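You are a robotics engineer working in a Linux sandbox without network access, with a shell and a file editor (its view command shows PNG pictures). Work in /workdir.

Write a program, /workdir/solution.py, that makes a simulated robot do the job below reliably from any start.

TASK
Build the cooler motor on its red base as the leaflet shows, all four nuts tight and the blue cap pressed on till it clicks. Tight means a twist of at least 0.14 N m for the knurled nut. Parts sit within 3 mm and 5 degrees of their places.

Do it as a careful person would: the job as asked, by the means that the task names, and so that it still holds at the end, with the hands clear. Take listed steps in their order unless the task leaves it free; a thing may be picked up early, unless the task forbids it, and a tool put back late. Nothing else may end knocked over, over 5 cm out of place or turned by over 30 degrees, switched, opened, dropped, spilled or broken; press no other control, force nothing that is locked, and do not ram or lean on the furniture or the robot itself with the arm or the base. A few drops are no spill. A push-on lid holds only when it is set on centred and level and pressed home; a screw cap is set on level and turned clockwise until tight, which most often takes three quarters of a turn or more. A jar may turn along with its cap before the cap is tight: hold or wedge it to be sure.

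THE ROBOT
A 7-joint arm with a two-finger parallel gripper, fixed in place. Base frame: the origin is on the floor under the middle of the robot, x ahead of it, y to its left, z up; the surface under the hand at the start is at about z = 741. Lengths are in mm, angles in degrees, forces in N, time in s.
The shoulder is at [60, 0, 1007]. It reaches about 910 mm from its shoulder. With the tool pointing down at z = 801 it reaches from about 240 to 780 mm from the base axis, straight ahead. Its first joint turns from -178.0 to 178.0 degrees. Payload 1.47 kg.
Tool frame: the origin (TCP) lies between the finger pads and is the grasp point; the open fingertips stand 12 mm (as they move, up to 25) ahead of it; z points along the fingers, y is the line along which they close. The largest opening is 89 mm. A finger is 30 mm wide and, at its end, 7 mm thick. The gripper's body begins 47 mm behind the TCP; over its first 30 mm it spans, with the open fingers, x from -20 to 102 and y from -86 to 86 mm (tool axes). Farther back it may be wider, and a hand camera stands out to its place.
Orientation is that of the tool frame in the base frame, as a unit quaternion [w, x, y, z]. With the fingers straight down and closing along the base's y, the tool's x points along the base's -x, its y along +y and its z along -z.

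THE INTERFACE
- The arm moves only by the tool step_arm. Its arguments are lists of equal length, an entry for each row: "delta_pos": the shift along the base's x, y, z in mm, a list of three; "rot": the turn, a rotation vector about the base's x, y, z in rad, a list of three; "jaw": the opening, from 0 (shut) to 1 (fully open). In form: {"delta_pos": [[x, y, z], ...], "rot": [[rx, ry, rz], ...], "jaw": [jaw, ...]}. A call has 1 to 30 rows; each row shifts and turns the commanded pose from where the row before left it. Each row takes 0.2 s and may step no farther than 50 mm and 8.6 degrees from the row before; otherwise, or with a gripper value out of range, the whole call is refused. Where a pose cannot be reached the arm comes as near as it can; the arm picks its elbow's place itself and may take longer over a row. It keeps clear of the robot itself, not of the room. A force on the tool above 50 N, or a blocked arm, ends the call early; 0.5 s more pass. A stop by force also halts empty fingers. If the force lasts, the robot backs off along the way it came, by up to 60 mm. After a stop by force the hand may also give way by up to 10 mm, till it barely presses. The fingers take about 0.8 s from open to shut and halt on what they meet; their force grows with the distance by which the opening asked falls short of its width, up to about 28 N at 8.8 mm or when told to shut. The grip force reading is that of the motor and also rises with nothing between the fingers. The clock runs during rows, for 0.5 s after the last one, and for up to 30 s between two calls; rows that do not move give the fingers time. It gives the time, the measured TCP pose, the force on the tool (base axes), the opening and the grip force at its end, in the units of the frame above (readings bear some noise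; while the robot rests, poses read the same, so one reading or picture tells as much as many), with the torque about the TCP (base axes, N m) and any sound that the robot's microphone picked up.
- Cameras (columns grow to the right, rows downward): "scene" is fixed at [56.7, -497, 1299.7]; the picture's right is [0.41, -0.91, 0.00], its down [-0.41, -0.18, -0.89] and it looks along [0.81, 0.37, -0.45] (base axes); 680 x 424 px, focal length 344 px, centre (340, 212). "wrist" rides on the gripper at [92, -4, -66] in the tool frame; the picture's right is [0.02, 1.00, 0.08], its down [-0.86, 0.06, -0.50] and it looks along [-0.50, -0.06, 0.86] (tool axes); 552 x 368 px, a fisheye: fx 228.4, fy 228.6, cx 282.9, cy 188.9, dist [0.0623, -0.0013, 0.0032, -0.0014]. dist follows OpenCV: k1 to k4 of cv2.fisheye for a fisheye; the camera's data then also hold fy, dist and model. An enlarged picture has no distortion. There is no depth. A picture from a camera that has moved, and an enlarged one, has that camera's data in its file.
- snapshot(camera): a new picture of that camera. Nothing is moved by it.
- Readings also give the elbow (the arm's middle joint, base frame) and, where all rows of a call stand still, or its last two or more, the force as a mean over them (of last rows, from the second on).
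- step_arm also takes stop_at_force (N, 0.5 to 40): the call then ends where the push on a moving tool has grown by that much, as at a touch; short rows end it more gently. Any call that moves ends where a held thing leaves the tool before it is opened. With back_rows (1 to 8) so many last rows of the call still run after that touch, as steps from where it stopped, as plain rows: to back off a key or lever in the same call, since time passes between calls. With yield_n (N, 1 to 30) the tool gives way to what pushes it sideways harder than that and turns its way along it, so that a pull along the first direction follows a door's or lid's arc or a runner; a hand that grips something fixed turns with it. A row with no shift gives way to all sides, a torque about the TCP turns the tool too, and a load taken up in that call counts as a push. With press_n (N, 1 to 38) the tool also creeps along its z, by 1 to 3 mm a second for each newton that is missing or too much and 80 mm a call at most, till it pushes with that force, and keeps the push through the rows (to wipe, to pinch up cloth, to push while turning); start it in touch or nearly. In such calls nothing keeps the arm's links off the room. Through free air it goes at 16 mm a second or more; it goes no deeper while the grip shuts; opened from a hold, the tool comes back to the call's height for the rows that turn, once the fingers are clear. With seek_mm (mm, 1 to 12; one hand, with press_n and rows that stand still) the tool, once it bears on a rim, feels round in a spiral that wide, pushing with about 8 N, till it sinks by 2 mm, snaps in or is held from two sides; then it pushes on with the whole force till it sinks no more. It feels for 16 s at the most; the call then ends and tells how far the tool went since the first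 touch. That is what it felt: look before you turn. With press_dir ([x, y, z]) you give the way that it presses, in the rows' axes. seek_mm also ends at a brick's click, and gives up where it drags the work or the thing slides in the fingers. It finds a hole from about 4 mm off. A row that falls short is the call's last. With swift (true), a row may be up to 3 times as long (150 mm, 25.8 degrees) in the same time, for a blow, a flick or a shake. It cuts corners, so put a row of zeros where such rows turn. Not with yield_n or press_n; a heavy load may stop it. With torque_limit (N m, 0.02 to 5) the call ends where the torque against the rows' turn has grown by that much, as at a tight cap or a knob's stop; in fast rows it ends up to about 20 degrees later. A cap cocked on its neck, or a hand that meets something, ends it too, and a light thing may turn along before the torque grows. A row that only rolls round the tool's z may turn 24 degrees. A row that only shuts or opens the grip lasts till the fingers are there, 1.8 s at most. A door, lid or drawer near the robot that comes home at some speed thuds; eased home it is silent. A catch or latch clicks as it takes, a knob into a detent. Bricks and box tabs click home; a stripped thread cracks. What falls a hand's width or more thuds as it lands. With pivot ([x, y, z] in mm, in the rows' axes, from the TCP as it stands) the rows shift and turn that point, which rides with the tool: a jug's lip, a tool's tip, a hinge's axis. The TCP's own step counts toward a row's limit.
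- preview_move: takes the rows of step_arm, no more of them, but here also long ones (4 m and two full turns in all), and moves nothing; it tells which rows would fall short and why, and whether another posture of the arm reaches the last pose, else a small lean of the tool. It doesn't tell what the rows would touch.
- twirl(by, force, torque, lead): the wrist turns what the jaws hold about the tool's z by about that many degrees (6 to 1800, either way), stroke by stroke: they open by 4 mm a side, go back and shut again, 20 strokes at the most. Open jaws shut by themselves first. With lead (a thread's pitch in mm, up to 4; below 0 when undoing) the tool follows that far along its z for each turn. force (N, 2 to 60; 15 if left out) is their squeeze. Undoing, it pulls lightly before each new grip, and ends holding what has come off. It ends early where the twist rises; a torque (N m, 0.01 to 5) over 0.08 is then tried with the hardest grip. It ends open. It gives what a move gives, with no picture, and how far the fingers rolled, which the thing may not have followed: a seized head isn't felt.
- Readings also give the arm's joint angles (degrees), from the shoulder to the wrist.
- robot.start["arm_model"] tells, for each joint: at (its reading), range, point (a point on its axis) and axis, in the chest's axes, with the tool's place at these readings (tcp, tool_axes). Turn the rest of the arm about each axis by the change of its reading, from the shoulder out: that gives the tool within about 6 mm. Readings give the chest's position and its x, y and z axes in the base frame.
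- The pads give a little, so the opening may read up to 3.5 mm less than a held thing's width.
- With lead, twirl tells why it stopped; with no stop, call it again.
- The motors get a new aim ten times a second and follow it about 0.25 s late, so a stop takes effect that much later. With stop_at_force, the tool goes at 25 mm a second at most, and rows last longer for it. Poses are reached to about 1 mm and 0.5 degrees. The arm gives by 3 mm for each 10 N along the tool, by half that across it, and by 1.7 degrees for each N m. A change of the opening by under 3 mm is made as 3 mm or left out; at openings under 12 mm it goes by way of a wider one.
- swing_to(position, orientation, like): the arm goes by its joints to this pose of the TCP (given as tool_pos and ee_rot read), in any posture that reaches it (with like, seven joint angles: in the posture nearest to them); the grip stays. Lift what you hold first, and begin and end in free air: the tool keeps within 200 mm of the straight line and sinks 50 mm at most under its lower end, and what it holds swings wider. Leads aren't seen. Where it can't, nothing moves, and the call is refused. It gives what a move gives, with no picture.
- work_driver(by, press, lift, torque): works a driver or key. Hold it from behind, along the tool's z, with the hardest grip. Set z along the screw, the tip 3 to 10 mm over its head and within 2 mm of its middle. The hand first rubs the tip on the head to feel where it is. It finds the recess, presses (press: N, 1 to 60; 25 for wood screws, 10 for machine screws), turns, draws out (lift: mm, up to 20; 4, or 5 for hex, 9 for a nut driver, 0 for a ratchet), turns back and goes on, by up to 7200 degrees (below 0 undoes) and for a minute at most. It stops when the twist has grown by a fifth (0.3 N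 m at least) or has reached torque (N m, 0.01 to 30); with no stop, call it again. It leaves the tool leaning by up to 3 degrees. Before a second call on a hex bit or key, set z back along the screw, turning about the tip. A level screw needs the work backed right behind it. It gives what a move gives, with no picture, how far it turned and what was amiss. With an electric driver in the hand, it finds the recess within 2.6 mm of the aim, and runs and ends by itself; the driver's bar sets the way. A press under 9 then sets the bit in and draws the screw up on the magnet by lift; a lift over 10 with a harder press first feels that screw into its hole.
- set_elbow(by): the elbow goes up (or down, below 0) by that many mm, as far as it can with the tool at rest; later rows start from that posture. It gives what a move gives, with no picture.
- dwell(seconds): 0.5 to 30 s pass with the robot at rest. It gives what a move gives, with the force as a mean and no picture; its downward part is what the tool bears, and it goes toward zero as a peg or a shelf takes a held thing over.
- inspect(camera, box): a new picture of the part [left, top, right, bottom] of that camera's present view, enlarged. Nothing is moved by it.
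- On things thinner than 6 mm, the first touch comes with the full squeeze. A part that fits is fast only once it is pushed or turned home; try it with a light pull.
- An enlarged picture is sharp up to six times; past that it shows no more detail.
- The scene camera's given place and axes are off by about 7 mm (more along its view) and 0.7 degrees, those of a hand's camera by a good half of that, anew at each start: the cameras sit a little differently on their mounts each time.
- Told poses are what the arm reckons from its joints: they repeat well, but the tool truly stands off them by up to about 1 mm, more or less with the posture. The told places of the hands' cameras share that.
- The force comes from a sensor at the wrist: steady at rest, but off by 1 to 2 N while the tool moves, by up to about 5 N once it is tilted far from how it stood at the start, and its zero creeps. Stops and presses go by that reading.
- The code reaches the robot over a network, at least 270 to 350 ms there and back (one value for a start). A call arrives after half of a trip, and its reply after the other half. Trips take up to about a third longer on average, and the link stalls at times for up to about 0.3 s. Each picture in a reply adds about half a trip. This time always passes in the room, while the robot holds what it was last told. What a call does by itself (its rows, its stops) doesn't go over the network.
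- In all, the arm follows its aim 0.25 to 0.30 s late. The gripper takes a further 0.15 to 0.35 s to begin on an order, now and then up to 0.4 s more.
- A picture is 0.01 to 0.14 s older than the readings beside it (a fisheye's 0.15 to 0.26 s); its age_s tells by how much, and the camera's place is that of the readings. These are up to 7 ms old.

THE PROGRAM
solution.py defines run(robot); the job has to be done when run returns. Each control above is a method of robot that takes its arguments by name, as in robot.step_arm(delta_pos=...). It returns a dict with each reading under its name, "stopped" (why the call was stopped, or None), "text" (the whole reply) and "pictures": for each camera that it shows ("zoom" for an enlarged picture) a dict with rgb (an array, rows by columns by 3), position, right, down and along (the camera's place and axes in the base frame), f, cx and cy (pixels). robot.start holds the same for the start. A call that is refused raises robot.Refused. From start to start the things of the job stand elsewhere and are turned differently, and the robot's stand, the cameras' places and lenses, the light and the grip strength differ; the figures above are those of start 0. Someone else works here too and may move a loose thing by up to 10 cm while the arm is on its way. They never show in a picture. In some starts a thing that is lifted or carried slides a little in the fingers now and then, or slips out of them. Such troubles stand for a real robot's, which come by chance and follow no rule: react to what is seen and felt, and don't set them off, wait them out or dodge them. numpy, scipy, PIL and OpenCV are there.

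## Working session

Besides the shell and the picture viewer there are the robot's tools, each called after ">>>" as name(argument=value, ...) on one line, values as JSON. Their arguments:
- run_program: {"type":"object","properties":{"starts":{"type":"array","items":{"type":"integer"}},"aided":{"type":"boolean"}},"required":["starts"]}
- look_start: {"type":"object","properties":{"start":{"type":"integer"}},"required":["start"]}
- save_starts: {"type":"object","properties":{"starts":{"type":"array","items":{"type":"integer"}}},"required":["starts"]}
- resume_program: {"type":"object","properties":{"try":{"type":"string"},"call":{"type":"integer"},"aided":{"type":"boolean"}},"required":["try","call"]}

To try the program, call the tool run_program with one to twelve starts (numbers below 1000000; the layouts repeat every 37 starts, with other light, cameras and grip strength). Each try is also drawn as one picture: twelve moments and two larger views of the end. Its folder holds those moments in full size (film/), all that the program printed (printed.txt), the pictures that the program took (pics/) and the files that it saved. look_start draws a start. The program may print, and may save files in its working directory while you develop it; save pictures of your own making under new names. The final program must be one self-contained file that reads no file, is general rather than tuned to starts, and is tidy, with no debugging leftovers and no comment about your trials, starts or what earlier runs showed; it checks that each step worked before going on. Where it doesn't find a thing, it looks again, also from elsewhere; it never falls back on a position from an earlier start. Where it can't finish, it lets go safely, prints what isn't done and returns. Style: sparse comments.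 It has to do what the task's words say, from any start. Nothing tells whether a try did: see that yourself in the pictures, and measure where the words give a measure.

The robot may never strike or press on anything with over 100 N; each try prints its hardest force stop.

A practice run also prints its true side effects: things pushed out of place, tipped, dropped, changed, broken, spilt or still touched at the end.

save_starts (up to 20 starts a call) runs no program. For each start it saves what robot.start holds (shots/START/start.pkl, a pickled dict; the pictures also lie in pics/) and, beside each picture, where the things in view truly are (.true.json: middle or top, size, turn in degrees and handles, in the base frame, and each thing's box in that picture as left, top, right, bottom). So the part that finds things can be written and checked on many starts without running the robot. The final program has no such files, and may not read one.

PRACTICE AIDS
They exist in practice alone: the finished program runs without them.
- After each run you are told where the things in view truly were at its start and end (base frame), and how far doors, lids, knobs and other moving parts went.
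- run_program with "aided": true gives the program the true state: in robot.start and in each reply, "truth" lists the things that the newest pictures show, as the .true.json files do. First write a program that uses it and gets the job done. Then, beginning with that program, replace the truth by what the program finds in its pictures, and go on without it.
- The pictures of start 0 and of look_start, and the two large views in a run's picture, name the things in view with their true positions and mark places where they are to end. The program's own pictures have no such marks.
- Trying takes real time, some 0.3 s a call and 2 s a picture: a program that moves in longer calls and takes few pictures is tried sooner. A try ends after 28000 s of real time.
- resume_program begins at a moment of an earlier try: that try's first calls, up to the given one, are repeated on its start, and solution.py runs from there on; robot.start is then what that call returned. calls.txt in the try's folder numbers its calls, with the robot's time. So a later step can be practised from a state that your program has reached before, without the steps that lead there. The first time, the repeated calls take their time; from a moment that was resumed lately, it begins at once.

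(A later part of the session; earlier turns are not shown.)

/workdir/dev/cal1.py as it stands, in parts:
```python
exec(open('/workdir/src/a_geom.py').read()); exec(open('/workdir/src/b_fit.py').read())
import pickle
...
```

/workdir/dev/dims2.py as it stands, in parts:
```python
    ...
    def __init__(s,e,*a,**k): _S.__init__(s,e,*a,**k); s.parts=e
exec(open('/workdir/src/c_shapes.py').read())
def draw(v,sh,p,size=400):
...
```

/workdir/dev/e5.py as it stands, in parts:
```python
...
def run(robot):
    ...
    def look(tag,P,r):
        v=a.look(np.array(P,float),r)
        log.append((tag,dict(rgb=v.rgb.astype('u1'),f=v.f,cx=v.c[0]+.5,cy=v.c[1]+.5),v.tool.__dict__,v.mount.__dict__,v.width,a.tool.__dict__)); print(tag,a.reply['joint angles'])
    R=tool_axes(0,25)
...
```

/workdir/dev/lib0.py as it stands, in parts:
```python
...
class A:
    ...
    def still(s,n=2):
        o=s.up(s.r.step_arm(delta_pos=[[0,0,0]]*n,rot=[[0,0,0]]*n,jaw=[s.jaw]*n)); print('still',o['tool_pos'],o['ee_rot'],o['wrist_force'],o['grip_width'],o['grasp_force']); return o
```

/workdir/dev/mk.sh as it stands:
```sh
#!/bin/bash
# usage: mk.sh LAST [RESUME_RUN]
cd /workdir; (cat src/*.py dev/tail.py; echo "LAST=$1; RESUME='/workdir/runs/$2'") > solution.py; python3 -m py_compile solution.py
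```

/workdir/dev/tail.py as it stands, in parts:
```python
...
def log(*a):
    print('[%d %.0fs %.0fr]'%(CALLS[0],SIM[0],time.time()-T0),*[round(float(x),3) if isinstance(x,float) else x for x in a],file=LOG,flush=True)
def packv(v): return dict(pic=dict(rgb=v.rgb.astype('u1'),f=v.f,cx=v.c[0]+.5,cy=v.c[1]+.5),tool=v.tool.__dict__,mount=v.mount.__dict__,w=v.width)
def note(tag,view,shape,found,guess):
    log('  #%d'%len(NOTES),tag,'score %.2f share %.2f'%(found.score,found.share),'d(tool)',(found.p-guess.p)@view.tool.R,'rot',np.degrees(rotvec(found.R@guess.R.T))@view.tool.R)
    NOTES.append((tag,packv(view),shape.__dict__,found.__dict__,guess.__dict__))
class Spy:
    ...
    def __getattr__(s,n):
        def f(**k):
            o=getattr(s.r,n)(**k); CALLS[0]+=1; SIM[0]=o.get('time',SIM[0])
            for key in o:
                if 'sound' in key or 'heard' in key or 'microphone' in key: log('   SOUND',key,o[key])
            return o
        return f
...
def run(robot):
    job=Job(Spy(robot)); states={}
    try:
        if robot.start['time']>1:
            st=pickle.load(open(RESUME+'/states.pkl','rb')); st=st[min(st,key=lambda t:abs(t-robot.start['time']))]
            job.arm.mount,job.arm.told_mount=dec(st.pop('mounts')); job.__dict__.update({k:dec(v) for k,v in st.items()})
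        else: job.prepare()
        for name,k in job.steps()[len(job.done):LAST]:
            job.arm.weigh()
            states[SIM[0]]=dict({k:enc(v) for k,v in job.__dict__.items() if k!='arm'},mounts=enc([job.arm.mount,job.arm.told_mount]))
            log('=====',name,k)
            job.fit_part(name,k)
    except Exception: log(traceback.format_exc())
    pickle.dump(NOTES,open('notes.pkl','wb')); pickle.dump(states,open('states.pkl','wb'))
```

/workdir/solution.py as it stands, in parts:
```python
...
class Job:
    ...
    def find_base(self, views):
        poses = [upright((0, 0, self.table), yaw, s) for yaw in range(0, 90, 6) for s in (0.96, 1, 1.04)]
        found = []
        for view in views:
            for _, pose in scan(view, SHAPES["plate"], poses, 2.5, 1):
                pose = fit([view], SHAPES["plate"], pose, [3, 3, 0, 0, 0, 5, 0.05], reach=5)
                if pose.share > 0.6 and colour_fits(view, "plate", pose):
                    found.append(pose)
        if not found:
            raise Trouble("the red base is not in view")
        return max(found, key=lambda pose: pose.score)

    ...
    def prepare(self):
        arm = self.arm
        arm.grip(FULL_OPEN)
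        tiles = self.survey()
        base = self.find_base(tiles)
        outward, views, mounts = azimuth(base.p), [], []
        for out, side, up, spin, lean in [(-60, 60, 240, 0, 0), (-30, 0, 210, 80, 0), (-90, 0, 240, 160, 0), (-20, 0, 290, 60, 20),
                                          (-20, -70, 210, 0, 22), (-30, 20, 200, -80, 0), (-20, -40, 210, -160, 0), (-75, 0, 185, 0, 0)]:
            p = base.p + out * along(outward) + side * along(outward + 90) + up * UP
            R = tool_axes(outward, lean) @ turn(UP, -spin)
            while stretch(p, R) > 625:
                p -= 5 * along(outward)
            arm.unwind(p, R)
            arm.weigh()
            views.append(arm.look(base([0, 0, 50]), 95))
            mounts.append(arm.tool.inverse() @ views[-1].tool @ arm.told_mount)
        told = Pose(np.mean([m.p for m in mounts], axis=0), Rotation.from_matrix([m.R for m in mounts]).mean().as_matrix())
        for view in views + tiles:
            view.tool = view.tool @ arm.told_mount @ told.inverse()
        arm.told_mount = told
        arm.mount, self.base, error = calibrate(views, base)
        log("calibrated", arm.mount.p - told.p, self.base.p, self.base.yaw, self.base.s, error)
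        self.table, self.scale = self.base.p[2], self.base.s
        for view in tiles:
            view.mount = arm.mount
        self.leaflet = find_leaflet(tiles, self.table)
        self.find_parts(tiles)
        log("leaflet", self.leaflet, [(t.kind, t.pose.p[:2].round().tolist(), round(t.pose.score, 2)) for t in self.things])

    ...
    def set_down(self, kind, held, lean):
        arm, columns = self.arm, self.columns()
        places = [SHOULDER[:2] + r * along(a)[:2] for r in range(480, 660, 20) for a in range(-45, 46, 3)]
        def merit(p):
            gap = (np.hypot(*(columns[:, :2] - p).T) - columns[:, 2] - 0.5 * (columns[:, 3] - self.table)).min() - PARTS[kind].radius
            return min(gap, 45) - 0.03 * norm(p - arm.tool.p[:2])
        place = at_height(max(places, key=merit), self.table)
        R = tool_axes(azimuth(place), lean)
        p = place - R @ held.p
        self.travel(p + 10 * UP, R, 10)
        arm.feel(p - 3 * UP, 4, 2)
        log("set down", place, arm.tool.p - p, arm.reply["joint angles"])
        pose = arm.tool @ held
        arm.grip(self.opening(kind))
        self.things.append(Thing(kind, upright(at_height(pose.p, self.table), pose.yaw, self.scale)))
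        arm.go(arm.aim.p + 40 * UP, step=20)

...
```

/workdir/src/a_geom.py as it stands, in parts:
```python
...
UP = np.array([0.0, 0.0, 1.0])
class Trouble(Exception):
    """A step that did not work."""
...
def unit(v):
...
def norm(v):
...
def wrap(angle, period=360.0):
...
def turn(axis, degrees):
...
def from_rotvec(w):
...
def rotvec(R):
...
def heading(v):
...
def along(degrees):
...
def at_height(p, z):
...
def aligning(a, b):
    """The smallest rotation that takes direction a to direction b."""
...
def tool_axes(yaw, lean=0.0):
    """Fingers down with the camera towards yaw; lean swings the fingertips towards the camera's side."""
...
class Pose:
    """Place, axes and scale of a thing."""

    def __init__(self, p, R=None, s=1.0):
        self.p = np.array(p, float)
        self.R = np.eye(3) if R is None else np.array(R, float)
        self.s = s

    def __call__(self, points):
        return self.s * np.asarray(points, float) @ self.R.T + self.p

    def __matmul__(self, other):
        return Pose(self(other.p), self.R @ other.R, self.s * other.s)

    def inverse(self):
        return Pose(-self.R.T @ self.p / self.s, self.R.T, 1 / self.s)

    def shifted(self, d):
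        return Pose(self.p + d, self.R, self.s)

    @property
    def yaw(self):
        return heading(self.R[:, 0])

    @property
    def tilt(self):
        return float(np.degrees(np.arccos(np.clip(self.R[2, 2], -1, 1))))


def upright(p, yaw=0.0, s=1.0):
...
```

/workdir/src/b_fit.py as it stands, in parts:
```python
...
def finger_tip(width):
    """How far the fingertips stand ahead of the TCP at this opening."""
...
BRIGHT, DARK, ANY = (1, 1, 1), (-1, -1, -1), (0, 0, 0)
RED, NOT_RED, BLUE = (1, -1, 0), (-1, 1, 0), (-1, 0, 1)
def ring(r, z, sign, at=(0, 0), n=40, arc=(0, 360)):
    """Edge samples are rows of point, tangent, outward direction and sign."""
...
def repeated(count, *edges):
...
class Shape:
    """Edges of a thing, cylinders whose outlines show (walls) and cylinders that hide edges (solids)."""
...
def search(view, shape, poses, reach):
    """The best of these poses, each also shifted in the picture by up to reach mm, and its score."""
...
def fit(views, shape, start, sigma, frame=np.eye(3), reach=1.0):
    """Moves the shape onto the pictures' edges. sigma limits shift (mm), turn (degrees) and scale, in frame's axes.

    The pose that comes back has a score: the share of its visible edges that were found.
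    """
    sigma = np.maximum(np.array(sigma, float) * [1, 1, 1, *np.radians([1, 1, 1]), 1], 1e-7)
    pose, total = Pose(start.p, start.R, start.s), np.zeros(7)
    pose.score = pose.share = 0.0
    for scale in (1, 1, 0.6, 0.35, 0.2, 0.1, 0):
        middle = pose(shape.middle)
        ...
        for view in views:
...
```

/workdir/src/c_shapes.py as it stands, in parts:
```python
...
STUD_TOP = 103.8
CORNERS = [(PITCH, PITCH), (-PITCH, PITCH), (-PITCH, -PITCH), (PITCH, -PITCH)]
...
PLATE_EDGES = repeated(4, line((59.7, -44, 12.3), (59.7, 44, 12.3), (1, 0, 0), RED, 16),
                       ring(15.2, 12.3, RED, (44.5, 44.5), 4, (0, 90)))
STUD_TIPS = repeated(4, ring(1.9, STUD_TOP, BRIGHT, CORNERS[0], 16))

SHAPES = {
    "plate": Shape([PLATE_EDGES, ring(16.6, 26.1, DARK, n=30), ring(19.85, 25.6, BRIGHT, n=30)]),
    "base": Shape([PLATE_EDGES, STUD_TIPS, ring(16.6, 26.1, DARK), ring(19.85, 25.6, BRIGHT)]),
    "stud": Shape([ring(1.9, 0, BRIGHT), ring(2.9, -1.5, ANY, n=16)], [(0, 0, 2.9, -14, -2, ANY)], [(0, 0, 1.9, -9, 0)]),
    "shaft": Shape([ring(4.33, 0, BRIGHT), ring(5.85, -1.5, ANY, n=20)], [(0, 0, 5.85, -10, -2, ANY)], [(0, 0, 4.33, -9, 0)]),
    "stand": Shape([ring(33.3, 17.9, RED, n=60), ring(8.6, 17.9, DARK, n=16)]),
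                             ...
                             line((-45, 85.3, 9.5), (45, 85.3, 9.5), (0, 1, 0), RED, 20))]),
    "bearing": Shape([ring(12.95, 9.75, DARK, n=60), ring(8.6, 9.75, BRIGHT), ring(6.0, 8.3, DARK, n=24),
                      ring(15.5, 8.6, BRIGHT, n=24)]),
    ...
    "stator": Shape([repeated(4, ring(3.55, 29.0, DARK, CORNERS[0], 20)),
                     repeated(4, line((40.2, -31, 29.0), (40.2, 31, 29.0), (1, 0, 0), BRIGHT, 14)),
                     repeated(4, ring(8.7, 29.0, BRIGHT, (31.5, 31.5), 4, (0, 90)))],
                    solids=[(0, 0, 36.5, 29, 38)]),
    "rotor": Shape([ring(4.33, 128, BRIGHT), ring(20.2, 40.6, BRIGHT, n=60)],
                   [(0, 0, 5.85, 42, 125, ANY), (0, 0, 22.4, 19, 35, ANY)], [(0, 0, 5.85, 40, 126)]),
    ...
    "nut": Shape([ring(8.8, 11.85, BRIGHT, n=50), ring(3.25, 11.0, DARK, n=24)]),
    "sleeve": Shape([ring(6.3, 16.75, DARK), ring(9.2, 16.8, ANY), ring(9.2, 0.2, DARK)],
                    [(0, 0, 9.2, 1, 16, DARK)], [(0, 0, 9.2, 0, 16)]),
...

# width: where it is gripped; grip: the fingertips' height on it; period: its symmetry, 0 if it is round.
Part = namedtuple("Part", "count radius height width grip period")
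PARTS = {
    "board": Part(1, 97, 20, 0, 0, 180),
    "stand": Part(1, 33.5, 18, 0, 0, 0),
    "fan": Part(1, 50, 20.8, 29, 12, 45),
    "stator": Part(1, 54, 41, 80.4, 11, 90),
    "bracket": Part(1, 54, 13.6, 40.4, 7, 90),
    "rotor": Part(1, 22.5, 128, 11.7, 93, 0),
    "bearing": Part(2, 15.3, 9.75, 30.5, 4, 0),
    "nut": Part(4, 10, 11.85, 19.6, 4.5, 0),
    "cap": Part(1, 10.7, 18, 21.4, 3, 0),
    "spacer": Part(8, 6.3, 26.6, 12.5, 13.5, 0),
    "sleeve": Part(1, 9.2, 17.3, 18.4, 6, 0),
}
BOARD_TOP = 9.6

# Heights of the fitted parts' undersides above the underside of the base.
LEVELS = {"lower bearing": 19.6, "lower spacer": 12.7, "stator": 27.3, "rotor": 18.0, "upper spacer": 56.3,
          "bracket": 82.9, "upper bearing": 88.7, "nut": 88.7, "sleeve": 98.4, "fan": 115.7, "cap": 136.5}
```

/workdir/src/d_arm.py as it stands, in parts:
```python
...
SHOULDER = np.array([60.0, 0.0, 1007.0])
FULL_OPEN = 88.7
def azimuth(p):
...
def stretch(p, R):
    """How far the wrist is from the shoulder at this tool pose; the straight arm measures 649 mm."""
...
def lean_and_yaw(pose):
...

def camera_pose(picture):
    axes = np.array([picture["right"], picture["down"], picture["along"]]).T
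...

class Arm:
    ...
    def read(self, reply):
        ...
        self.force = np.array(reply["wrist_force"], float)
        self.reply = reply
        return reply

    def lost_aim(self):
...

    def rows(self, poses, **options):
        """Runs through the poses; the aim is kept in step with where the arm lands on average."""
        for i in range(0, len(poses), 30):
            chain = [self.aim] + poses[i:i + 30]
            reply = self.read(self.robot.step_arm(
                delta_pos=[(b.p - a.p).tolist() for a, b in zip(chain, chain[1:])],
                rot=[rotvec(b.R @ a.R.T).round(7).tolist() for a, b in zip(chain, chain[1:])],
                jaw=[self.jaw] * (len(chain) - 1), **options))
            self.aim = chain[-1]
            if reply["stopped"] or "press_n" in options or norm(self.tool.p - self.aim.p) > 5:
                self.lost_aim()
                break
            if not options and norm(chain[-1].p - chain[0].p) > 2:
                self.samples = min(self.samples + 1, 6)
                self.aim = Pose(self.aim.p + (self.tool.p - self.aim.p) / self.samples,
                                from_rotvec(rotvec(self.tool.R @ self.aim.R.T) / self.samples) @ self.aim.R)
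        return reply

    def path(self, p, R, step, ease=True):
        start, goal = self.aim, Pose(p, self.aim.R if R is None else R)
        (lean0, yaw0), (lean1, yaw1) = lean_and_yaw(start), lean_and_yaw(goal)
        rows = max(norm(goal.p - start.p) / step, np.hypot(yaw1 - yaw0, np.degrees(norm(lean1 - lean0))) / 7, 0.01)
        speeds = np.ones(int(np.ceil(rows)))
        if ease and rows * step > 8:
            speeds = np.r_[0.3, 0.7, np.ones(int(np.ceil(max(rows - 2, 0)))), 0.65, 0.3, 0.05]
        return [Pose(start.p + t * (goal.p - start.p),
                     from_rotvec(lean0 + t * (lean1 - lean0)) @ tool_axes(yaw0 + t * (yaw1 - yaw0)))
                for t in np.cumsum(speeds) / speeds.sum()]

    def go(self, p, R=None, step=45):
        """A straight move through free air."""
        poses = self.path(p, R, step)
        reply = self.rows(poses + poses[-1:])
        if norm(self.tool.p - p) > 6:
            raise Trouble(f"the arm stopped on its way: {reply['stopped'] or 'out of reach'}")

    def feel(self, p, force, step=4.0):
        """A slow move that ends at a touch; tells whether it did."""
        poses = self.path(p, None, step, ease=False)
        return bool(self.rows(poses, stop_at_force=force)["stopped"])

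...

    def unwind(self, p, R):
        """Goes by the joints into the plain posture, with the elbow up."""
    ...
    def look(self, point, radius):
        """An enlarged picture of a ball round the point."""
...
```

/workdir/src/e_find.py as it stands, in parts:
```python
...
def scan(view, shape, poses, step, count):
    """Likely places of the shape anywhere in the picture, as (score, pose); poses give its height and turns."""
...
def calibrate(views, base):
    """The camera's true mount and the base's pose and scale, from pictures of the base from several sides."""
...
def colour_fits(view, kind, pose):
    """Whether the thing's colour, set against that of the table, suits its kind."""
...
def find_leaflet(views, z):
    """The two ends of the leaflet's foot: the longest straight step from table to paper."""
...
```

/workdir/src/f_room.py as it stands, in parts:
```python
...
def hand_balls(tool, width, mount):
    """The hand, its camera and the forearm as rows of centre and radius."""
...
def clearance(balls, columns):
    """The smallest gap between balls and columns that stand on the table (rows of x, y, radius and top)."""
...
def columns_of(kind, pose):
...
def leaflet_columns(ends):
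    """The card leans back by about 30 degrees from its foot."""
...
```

View /workdir/pics/a.png

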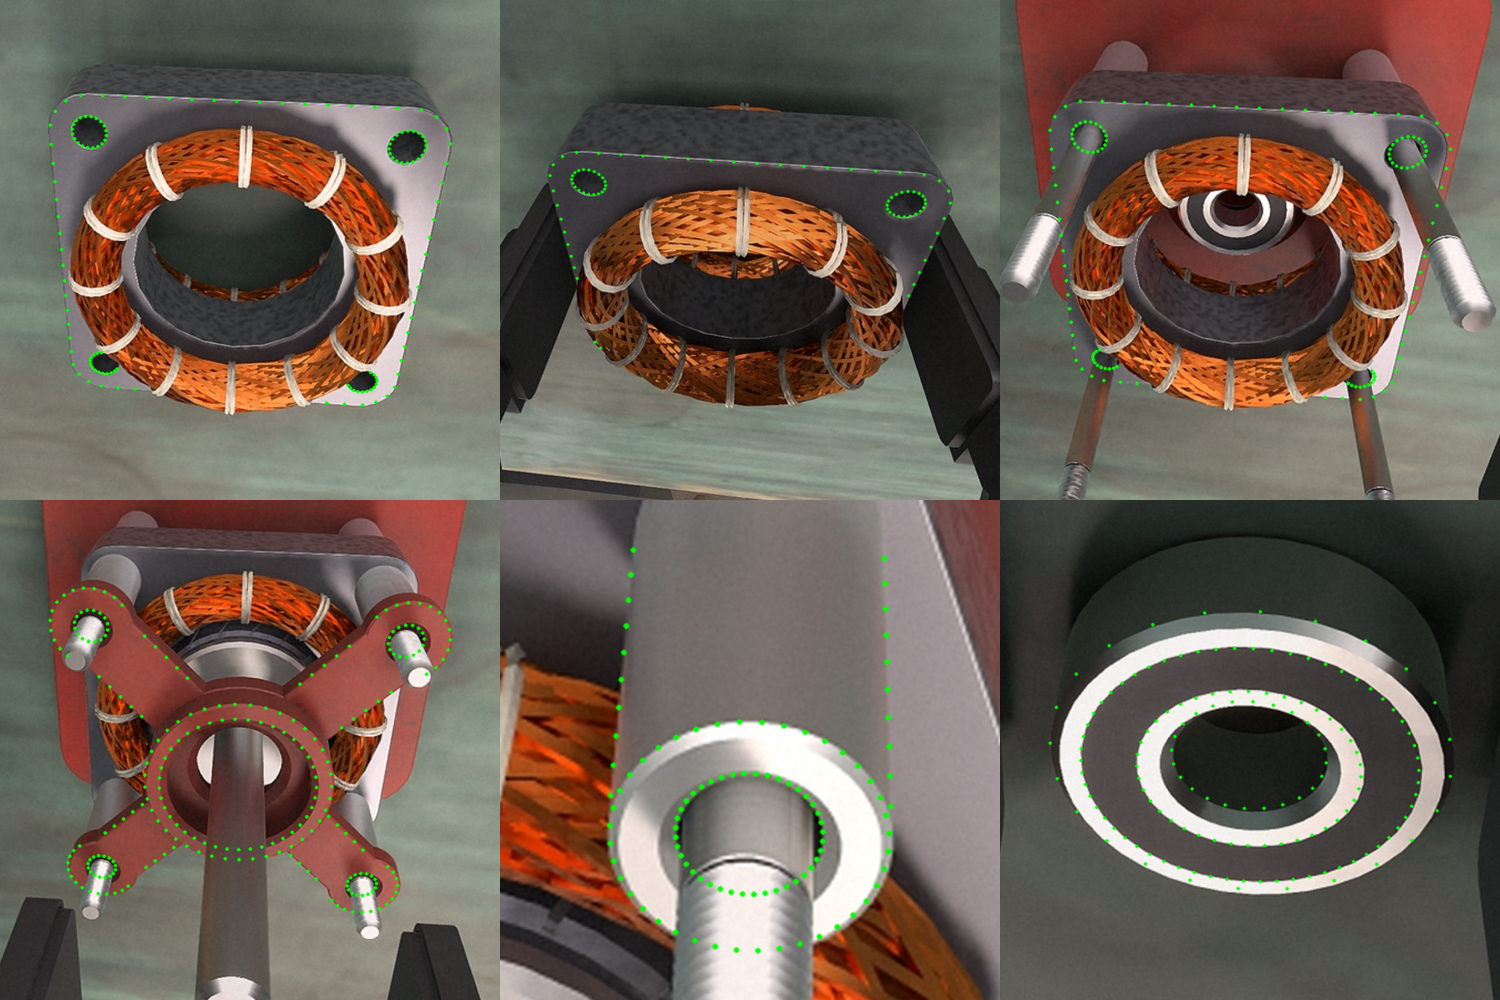

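```bash
cd /workdir && python3 - <<'EOF'
s=open('src/c_shapes.py').read()
s=s.replace('''STUD_TIPS = repeated(4, ring(1.9, STUD_TOP, BRIGHT, CORNERS[0], 16))''','''STUD_TIPS = repeated(4, ring(1.9, STUD_TOP, ANY, CORNERS[0], 16))''')
s=s.replace('''    "stud": Shape([ring(1.9, 0, BRIGHT), ring(2.9, -1.5, ANY, n=16)], [(0, 0, 2.9, -14, -2, ANY)], [(0, 0, 1.9, -9, 0)]),
    "shaft": Shape([ring(4.33, 0, BRIGHT), ring(5.85, -1.5, ANY, n=20)], [(0, 0, 5.85, -10, -2, ANY)], [(0, 0, 4.33, -9, 0)]),''',
'''    "stud": Shape([ring(1.9, 0, ANY), ring(2.9, -1.0, ANY)], [(0, 0, 2.9, -14, -2, ANY)], [(0, 0, 1.9, -9, 0)]),
    "shaft": Shape([ring(4.3, 0, ANY), ring(5.82, -1.5, ANY)], solids=[(0, 0, 4.3, -9, 0)]),''')
s=s.replace("ring(12.95, 9.75, DARK, n=60), ring(8.6, 9.75, BRIGHT)","ring(13.0, 9.6, DARK, n=60), ring(8.66, 9.6, BRIGHT)")
s=s.replace("(1, 0, 0), BRIGHT, 14)","(1, 0, 0), ANY, 14)").replace("ring(8.7, 29.0, BRIGHT,","ring(8.7, 29.0, ANY,")
s=s.replace("ring(4.33, 128, BRIGHT), ring(20.2, 40.6, BRIGHT, n=60)","ring(4.3, 128.2, ANY), ring(20.2, 40.9, BRIGHT, n=60)")
s=s.replace("ring(6.3, 16.75, DARK), ring(9.2, 16.8, ANY), ring(9.2, 0.2, DARK)","ring(6.1, 16.55, DARK), ring(6.87, 17.3, DARK, n=20), ring(9.2, 16.8, ANY), ring(9.2, 0.2, DARK)")
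i=s.index("# width: where")
s=s[:i]+'''# width: where it is gripped; grip: the fingertips' height on it; period: its symmetry, 0 if it is round.
Part = namedtuple("Part", "count radius height width grip period")
PARTS = {
    "board": Part(1, 97, 20, 0, 0, 180),
    "stand": Part(1, 33.5, 18, 0, 0, 0),
    "fan": Part(1, 50, 20.8, 29, 12.5, 45),
    "stator": Part(1, 54, 41, 80.4, 11, 90),
    "bracket": Part(1, 54, 13.6, 40.4, 7, 90),
    "rotor": Part(1, 22.5, 128.2, 11.7, 93, 0),
    "bearing": Part(2, 15.3, 9.75, 30.5, 4, 0),
    "nut": Part(4, 10, 11.85, 19.3, 4.5, 0),
    "cap": Part(1, 10.7, 18, 21.4, 3, 0),
    "spacer": Part(8, 6.3, 26.6, 12.3, 15, 0),
    "sleeve": Part(1, 9.2, 17.3, 18.4, 6, 0),
}
BOARD_TOP = 9.6
PLATE_TOP = 12.7


def roller(r, z0, z1, sign=ANY):
    return Shape([ring(r, z0, sign, n=24), ring(r, z1, sign, n=24)], [(0, 0, r, z0, z1, sign)] * 2, [(0, 0, r, z0, z1)])


# Parts that can lie on their side: tilt and height of the axis, and where along it the lowest finger corner goes.
Lying = namedtuple("Lying", "shape tilt height corner")
LYING = {
    "rotor": Lying(Shape([ring(22.4, 19, ANY), ring(22.4, 37, ANY), ring(5.82, 126.7, ANY, n=12)],
                         [(0, 0, 5.85, 44, 84, ANY), (0, 0, 5.85, 84, 126, ANY), (0, 0, 22.4, 19, 37, ANY)],
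                         [(0, 0, 22.4, 19, 37), (0, 0, 5.82, 0, 126.7)]), 100, 27.5, 68),
    "spacer": Lying(roller(6.25, 0.4, 26.2), 90, 6.25, 18.5),
    "sleeve": Lying(roller(9.2, 0.4, 16.9, DARK), 90, 9.2, 16),
    "nut": Lying(roller(9.7, 0.5, 11.4), 90, 9.6, 11),
    "cap": Lying(Shape([ring(10.6, 0.4, ANY), ring(9.1, 15.6, ANY)], [(0, 0, 10.7, 1, 11, BLUE)] * 2,
                       [(0, 0, 10.6, 0.4, 11.5), (0, 0, 9.1, 0.4, 15.6)]), 90, 10.7, 11.5),
}


def shape_of(kind, pose):
    return LYING[kind].shape if pose.tilt > 45 else SHAPES[kind]


# The leaflet's steps, with heights of each part's underside above that of the base: where it meets
# its guide (mouth), how far it is led by the fingers (release) and where it ends (home).
Step = namedtuple("Step", "kind guide mouth release home")
SHAFT_TOP = 148.3
STEPS = {
    "lower bearing": Step("bearing", "seat", 26.1, 23.8, 19.6),
    "lower spacer": Step("spacer", "stud", STUD_TOP, 19.0, PLATE_TOP),
    "stator": Step("stator", "seat", STUD_TOP - 11.4, 27.9, 27.9),
    "rotor": Step("rotor", "seat", 52.0, 20.1, 20.1),
    "upper spacer": Step("spacer", "stud", STUD_TOP, 56.9, 56.9),
    "bracket": Step("bracket", "shaft", SHAFT_TOP, 83.4, 83.4),
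    "upper bearing": Step("bearing", "shaft", SHAFT_TOP, 94.7, 90.5),
    "nut": Step("nut", "stud", STUD_TOP, 95.5, 89.2),
    "sleeve": Step("sleeve", "shaft", SHAFT_TOP, 100.2, 100.2),
    "fan": Step("fan", "shaft", SHAFT_TOP, 117.5, 117.5),
    "cap": Step("cap", "shaft", SHAFT_TOP, 142.5, 138.3),
}
'''
s=s.replace("}\n\n\n# width","}\n\n# width")
open('src/c_shapes.py','w').write(s)

s=open('src/d_arm.py').read()
i=s.index("    def rows(self"); j=s.index("    def unwind(")
s=s[:i]+'''    def rows(self, poses, **options):
        """Runs through the poses; the aim is kept in step with where the arm lands on average."""
        for i in range(0, len(poses), 30):
            chain = [self.aim] + poses[i:i + 30]
            reply = self.read(self.robot.step_arm(
                delta_pos=[(b.p - a.p).round(5).tolist() for a, b in zip(chain, chain[1:])],
                rot=[rotvec(b.R @ a.R.T).round(7).tolist() for a, b in zip(chain, chain[1:])],
                jaw=[self.jaw] * (len(chain) - 1), **options))
            self.aim = chain[-1]
            if reply["stopped"] or "press_n" in options or norm(self.tool.p - self.aim.p) > 5:
                self.lost_aim()
                break
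            if not options and norm(chain[-1].p - chain[0].p) > 10:
                self.samples = min(self.samples + 1, 6)
                self.aim = Pose(self.aim.p + (self.tool.p - self.aim.p) / self.samples,
                                from_rotvec(rotvec(self.tool.R @ self.aim.R.T) / self.samples) @ self.aim.R)
        return reply["stopped"]

    def follow(self, *goals, step=45):
        """Straight moves through free air, from one pose to the next."""
        poses = [self.aim]
        for goal in goals:
            poses += path(poses[-1], goal, step)
        stopped = self.rows(poses[1:] + poses[-1:])
        if not stopped and 1.5 < norm(self.tool.p - goal.p) < 20:
            stopped = self.rows(path(self.aim, goal, step))
        if stopped or norm(self.tool.p - goal.p) > 5:
            raise Trouble(f"the arm stopped on its way: {stopped or 'out of reach'}")

    def go(self, p, R=None, step=45):
        self.follow(Pose(p, self.aim.R if R is None else R), step=step)

    def lift(self, by, step=20):
        self.follow(within_reach(self.aim.shifted(by * UP)), step=step)

    def feel(self, p, force, step=3.0):
        """A slow move that ends at a touch; tells whether it did."""
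        return bool(self.rows(path(self.aim, Pose(p, self.aim.R), step, ease=False), stop_at_force=force))

    def press(self, force, **options):
        self.rows([self.aim] * 6, press_n=force, **options)

    def roll(self, yaw, p, rate=23.0, **options):
        """Turns the upright tool about its own axis to this yaw, while it goes to p."""
        start, by = self.aim, yaw - lean_and_yaw(self.aim)[1]
        shares = np.linspace(0, 1, int(abs(by) / rate) + 2)[1:]
        return self.rows([Pose(start.p + t * (p - start.p), start.R @ turn(UP, -t * by)) for t in shares], **options)

    def grip(self, width):
        self.jaw = float(np.clip(width / FULL_OPEN, 0, 1))
        self.rows([self.aim])
        return self.width

    def weigh(self):
        self.read(self.robot.dwell(seconds=0.5))
        return self.force

'''+s[j:]
s=s.replace('''def camera_pose(''','''def within_reach(pose):
    while stretch(pose.p, pose.R) > 639:
        pose = pose.shifted(-2 * along(azimuth(pose.p)))
    return pose


def path(start, goal, step, ease=True):
    """Poses along a straight line; the yaw never passes the wrist's end stop."""
    (lean0, yaw0), (lean1, yaw1) = lean_and_yaw(start), lean_and_yaw(goal)
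    rows = max(norm(goal.p - start.p) / step, np.hypot(yaw1 - yaw0, np.degrees(norm(lean1 - lean0))) / 7, 0.01)
    speeds = np.ones(int(np.ceil(rows)))
    if ease and rows * step > 8:
        speeds = np.r_[0.3, 0.7, np.ones(int(np.ceil(max(rows - 2, 0)))), 0.65, 0.3, 0.05]
    return [Pose(start.p + t * (goal.p - start.p),
                 from_rotvec(lean0 + t * (lean1 - lean0)) @ tool_axes(yaw0 + t * (yaw1 - yaw0)))
            for t in np.cumsum(speeds) / speeds.sum()]


def camera_pose(''')
s=s.replace('''        self.reply = reply
''','''        self.twist = reply["torque"][2]
        self.reply = reply
''')
open('src/d_arm.py','w').write(s)
EOF
cat > src/g_job.py <<'EOF'


# ---------------------------------------------------------------- the bench: what stands where

class Thing:
    def __init__(self, kind, pose):
        self.kind, self.pose = kind, pose


SURVEY = [((470, 0), [(520, 0)]), ((470, -280), [(520, -220), (520, -420)]), ((680, -260), [(790, -220), (790, -420)]),
          ((690, 0), [(790, 0), (650, 0)]), ((680, 260), [(790, 220), (790, 420)]), ((470, 280), [(520, 220), (520, 420)])]

# Tool poses round the base for calibrating the camera: outward, sideways, up, spin, lean.
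CALIBRATION = [(-60, 60, 240, 0, 0), (-30, 0, 210, 80, 0), (-90, 0, 240, 160, 0), (-20, 0, 290, 60, 20),
               (-20, -70, 210, 0, 22), (-30, 20, 200, -80, 0), (-20, -40, 210, -160, 0), (-75, 0, 185, 0, 0)]
SEEN = 0.3


class Bench:
    def __init__(self, robot):
        self.arm = Arm(robot)
        self.table, self.scale = 741.0, 1.0
        self.base = self.leaflet = self.load = None
        self.things, self.done = [], []

    def height(self, level):
        return self.table + level * self.scale

    def level(self, p):
        return (p[2] - self.table) / self.scale

    def axis(self, k, level=0.0):
        """A point on stud k, or on the motor's axis if k is None."""
        return self.base([*((0, 0) if k is None else CORNERS[k]), level])

    def loose(self, kind):
        return [thing for thing in self.things if thing.kind == kind]

    def missing(self, kind):
        used = sum(STEPS[name].kind == kind for name in self.done) + (self.load is not None and self.load.kind == kind)
        return PARTS[kind].count - len(self.loose(kind)) - used

    def columns(self, *ignored):
        rows = leaflet_columns(self.leaflet)
        for thing in self.things:
            if thing not in ignored:
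                rows += columns_of(thing.kind, thing.pose)
        motor = [(0, 0, 61, 13), (0, 0, 21, 30)]
        motor += [column for x, y in CORNERS for column in ((1.1 * x, 1.1 * y, 31, 13), (x, y, 10, STUD_TOP))]
        motor += [(0, 0, r, top) for name, r, top in (("stator", 48, 70), ("rotor", 11, 150), ("bracket", 40, 98),
                                                      ("fan", 51, 139)) if name in self.done]
        rows += [(*self.base([x, y, 0])[:2], r * self.scale, self.height(top)) for x, y, r, top in motor]
        return np.array(rows)

    def overhead(self, pose):
        """The pose, raised until the hand and its load pass over everything."""
        hang = 0 if self.load is None else max(0.0, -(pose.R @ self.load.pose.p)[2] - 25)
        return within_reach(Pose(at_height(pose.p, max(pose.p[2], self.table + 200 + hang)), pose.R))

    def travel(self, goal):
        arm = self.arm
        start, end = self.overhead(arm.aim), self.overhead(goal)
        way = [start]
        if norm(end.p - start.p) > 150:
            for pose in (start, end):
                excess = norm((pose.p - SHOULDER)[:2]) - 690
                way += [pose.shifted(-excess * along(azimuth(pose.p)))] * (excess > 25)
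        arm.follow(*way, end)
        if abs(arm.reply["joint angles"][2]) > 15 or arm.samples < 2:
            arm.unwind(end.p, end.R)
        if end.p[2] > goal.p[2] + 1:
            aside = norm((end.p - goal.p)[:2]) > 1 and end.p[2] > goal.p[2] + 50
            arm.follow(*[goal.shifted(50 * UP)] * aside, goal)

    def view_from_above(self, point, R):
        self.travel(self.overhead(Pose(point - at_height(R @ self.arm.mount.p, 0) * 0.85, R)))

    def survey(self):
        arm, views, R = self.arm, [], tool_axes(0, 25)
        arm.follow(self.overhead(arm.aim))
        arm.lift(max(0.0, self.table + 280 - arm.aim.p[2]), 45)
        if self.load is None:
            arm.grip(FULL_OPEN)
        for i, (place, targets) in enumerate(SURVEY):
            (arm.go if i else arm.unwind)(at_height(place, self.table + 320), R)
            views += [arm.look(at_height(target, self.table), 165) for target in targets]
        keep("survey", views)
        return views

    def find_base(self, views, sizes):
        poses = [upright((0, 0, self.table), yaw, s) for yaw in range(0, 90, 6) for s in sizes]
        found = []
        for view in views:
            for _, pose in scan(view, SHAPES["plate"], poses, 2.5, 1):
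                pose = fit([view], SHAPES["plate"], pose, [3, 3, 0, 0, 0, 5, np.ptp(sizes)], reach=5)
                if pose.share > 0.6 and colour_fits(view, "plate", pose):
                    found.append(pose)
        if not found:
            raise Trouble("the red base is not in view")
        return max(found, key=lambda pose: pose.score)

    def is_free(self, kind, pose):
        """Whether a part could stand there, given the things that are known."""
        middle = pose(shape_of(kind, pose).middle)
        if self.leaflet is not None:
            a, b = self.leaflet
            if -5 < (middle - a) @ unit(b - a) < norm(b - a) + 5 and (middle - a) @ np.cross(unit(b - a), UP) > 0:
                return False
        if np.abs(self.base.inverse()(middle)[:2]).max() < 60:
            return False
        core = {"board": 0, "bracket": 21, "stator": 41}
        return all(norm((middle - other.pose([0, 0, min(30, PARTS[other.kind].height / 2)]))[:2])
                   > 0.8 * sum(core.get(k, PARTS[k].radius) for k in (kind, other.kind))
                   for other in self.things if other.kind != "board" and {kind, other.kind} != {"rotor", "stand"})

    def floor_at(self, p):
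        for board in self.loose("board"):
            if np.all(np.abs(board.pose.inverse()(p)[:2]) < (46, 86)):
                return self.height(BOARD_TOP)
        return self.table

    def find(self, kind, views, poses, floor):
        part, shape = PARTS[kind], shape_of(kind, poses[0])
        step = float(np.clip(part.radius / 25, 0.8, 2.5))
        found = [(score, pose, view) for view in views for score, pose in scan(view, shape, poses, step, part.count + 5)
                 if kind == "board" or not self.loose("board") or self.floor_at(pose(shape.middle)) == floor]
        fitted = []
        for _, pose, view in sorted(found, key=lambda f: -f[0]):
            if len(fitted) < 4 * part.count + 8 and self.is_free(kind, pose):
                pose = fit([view], shape, search(view, shape, [pose], 3)[1], [3, 3, 0, 0, 0, 5, 0],
                           reach=min(3, 0.4 + part.radius / 25))
                fitted.append((pose.score * min(1, pose.share / 0.8) * colour_fits(view, kind, pose), pose))
        for score, pose in sorted(fitted, key=lambda f: -f[0]):
            if score > 0.45 and self.is_free(kind, pose) and self.missing(kind) > 0:
                self.things.append(Thing(kind, pose))

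    def find_parts(self, views):
        board = self.height(BOARD_TOP)
        for kind, part in PARTS.items():
            for floor in {"spacer": (board, self.table), "board": (self.table,)}.get(kind, (self.table, board)):
                if self.missing(kind) > 0:
                    self.find(kind, views, [upright((0, 0, floor), yaw, self.scale)
                                            for yaw in range(0, part.period or 1, 5)], floor)
        for kind, lying in LYING.items():
            for floor in (self.table, board):
                if self.missing(kind) > 0:
                    turns = {"rotor": range(0, 360, 4), "cap": range(0, 360, 15)}.get(kind, range(0, 180, 10))
                    self.find(kind, views, [Pose((0, 0, floor + lying.height * self.scale),
                                                 turn(UP, a) @ turn((0, 1, 0), lying.tilt), self.scale) for a in turns], floor)
        log("things", [(t.kind, *t.pose.p[:2].round().astype(int).tolist(), round(t.pose.score, 2)) + (round(t.pose.tilt),) * (t.pose.tilt > 5) for t in self.things], {k: self.missing(k) for k in PARTS if self.missing(k)})

    def look_again(self):
        views = self.survey()
        self.things = []
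        self.find_parts(views)

    def prepare(self):
        arm = self.arm
        tiles = self.survey()
        base = self.find_base(tiles, (0.96, 1, 1.04))
        outward, views, mounts = azimuth(base.p), [], []
        for out, side, up, spin, lean in CALIBRATION:
            p = base.p + out * along(outward) + side * along(outward + 90) + up * UP
            R = tool_axes(outward, lean) @ turn(UP, -spin)
            while stretch(p, R) > 625:
                p -= 5 * along(outward)
            arm.unwind(p, R)
            arm.weigh()
            views.append(arm.look(base([0, 0, 50]), 95))
            mounts.append(arm.tool.inverse() @ views[-1].tool @ arm.told_mount)
        told = Pose(np.mean([m.p for m in mounts], axis=0), Rotation.from_matrix([m.R for m in mounts]).mean().as_matrix())
        for view in views + tiles:
            view.tool = view.tool @ arm.told_mount @ told.inverse()
        arm.told_mount = told
        keep("calibration", views)
        arm.mount, self.base, error = calibrate(views, base)
        log("calibrated", arm.mount.p - told.p, self.base.p, self.base.yaw, self.base.s, error)
        self.table, self.scale = self.base.p[2], self.base.s
        for view in tiles:
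            view.mount = arm.mount
        self.leaflet = find_leaflet(tiles, self.table)
        log("leaflet", None if self.leaflet is None else self.leaflet[:, :2].round().tolist())
        self.find_parts(tiles)


# ---------------------------------------------------------------- taking and setting down loose parts

Grasp = namedtuple("Grasp", "merit yaw lean righting")


class Lost(Trouble):
    """Things are not where they were last seen."""


class Handling(Bench):
    def opening(self, kind):
        return min(FULL_OPEN, PARTS[kind].width * self.scale + 9)

    def holding(self):
        return self.load is not None and -3.5 < self.arm.width - PARTS[self.load.kind].width * self.scale < 2.5

    def grasp_pose(self, thing, yaw, lean, righting=False):
        part, R = PARTS[thing.kind], tool_axes(yaw, lean)
        tip = finger_tip(part.width * self.scale)
        if thing.pose.tilt > 45:
            lying = LYING[thing.kind]
            floor = thing.pose.p[2] - lying.height * self.scale + (4 if thing.kind == "rotor" else 1.3)
            spot = thing.pose([0, 0, lying.corner if righting else part.height / 2])
            offset = -15 if righting else -min(15, lean)
            return Pose(at_height(spot, floor + (15 + offset) * np.sin(np.radians(lean))) - R @ [offset, 0, tip], R)
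        offset = -min(12.5, lean)
        grip = 1.5 if lean and thing.kind in ("bearing", "nut", "cap", "sleeve") else part.grip
        return Pose(thing.pose([0, 0, grip]) + (15 + offset) * np.sin(np.radians(lean)) * UP - R @ [offset, 0, tip], R)

    def grasp_choices(self, thing):
        """Groups of (yaw, lean, righting), the most wanted group first."""
        part, outward = PARTS[thing.kind], azimuth(thing.pose.p)
        if thing.pose.tilt > 45:
            yaw = heading(-thing.pose.R[:, 2])
            yield [(yaw, 55, True)] * (abs(wrap(yaw - outward)) < 70)
            for lean in (0, 15, 30, 45):
                yield [(a, lean, False) for a in (yaw, yaw + 180) if abs(wrap(a - outward)) <= 90]
            return
        for lean in (0, 12, 20, 28, 35, 41, 47, 53):
            spins = np.arange(-150, 151, 10)
            if thing.kind == "stator" or part.period and not lean:
                spins = wrap(thing.pose.yaw - outward + np.arange(0, 360, 90 if thing.kind == "stator" else 45))
            yield [(outward + spin, lean, False) for spin in spins if abs(spin) < (55 if lean else 151)]

    def plan_grasp(self, thing):
        columns, mount = self.columns(thing), self.arm.mount
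        top = thing.pose([0, 0, PARTS[thing.kind].height])
        for margin in (2.5, -1):
            for group in self.grasp_choices(thing):
                grasps = []
                for yaw, lean, righting in group:
                    tool = self.grasp_pose(thing, yaw, lean, righting)
                    if max(stretch(tool.p, tool.R), stretch(tool.p + 75 * UP, tool.R)) > 638:
                        continue
                    gap = clearance(hand_balls(tool, self.opening(thing.kind), mount), columns)
                    sight = np.linspace(top, tool(mount.p), 16)[2:]
                    view = clearance(np.c_[sight, np.full(len(sight), 6)], columns)
                    merit = min(gap, 12) + 0.5 * min(view, 2) - abs(wrap(yaw - azimuth(tool.p))) / 40 - lean
                    if gap > margin:
                        grasps.append(Grasp(merit - thing.pose.tilt, yaw, lean, righting))
                if grasps:
                    return max(grasps)
        return None

    def spot(self, thing, reach):
        """Takes a close look at a loose part and corrects its pose; gives the tool's pose at that moment."""
        part, pose, shape = PARTS[thing.kind], thing.pose, shape_of(thing.kind, thing.pose)
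        view = self.arm.look(pose([0, 0, part.height * 0.55]), max(part.radius, part.height * 0.5) + 4 + reach)
        turns = np.arange(-6, 7, 3) if (part.period or pose.tilt > 45) and reach > 3 else [0]
        _, found = search(view, shape, [pose.spun(a, shape.middle) for a in turns], reach)
        found = fit([view], shape, found, [3, 3, 0, 0, 0, 5, 0], reach=0.5 + part.radius / 40)
        note("spot " + thing.kind, view, shape, found, pose)
        if found.score < SEEN:
            raise Lost(f"the {thing.kind} is not where it was")
        thing.pose = found
        return view.tool

    def in_hand(self, held, reach=1.0, tilts=(0,)):
        """The held part's pose in the tool frame, as the camera sees it."""
        part, tool = PARTS[self.load.kind], self.arm.tool
        view = self.arm.look((tool @ held)([0, 0, part.height * 0.55]), max(part.radius, part.height * 0.55) + 8 + reach)
        shape, grip = self.load.shape, held.inverse()([0, 0, 20])
        guesses = [view.tool @ held.spun(a, grip, (0, 1, 0)).shifted(d * UP)
                   for a in tilts for d in np.arange(0, reach, 2)]
        _, found = search(view, shape, guesses, reach)
        found = fit([view], shape, found, [reach, 1, reach, 0.2, reach, 1 if part.period else 0, 0], view.tool.R)
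        note("hand " + self.load.kind, view, shape, found, view.tool @ held)
        seen = view.tool.inverse() @ found
        seen.score = found.score
        return seen

    def check_load(self):
        """Follows a part that has slid in the fingers."""
        load = self.load
        if not self.holding():
            raise Lost(f"the {load.kind} slipped out of the fingers")
        seen = self.in_hand(load.seen)
        marks = load.shape.edges[:, :3]
        if seen.score < 0.75 * load.seen.score or np.abs(seen(marks) - load.seen(marks)).max() > 1.2:
            seen = max(seen, self.in_hand(load.seen, 9, range(-16, 17, 4)), key=lambda pose: pose.score)
            log("SLID", seen.p - load.seen.p, np.degrees(rotvec(seen.R @ load.seen.R.T)), seen.score, load.seen.score)
            if seen.score < max(SEEN, 0.6 * load.seen.score):
                raise Trouble(f"the {load.kind} has shifted in the fingers")
            load.pose, load.seen = seen @ load.seen.inverse() @ load.pose, seen

    def pick(self, thing):
        arm, kind, part = self.arm, thing.kind, PARTS[thing.kind]
        grasp = self.plan_grasp(thing)
        log("pick", kind, thing.pose.p, round(thing.pose.tilt), *grasp)
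        arm.jaw = self.opening(kind) / FULL_OPEN
        self.view_from_above(thing.pose([0, 0, part.height / 2]), tool_axes(grasp.yaw, grasp.lean))
        before = thing.pose
        self.spot(thing, 8)
        turned = np.degrees(rotvec(thing.pose.R @ before.R.T)[2])
        tool = self.grasp_pose(thing, grasp.yaw + turned, grasp.lean, grasp.righting)
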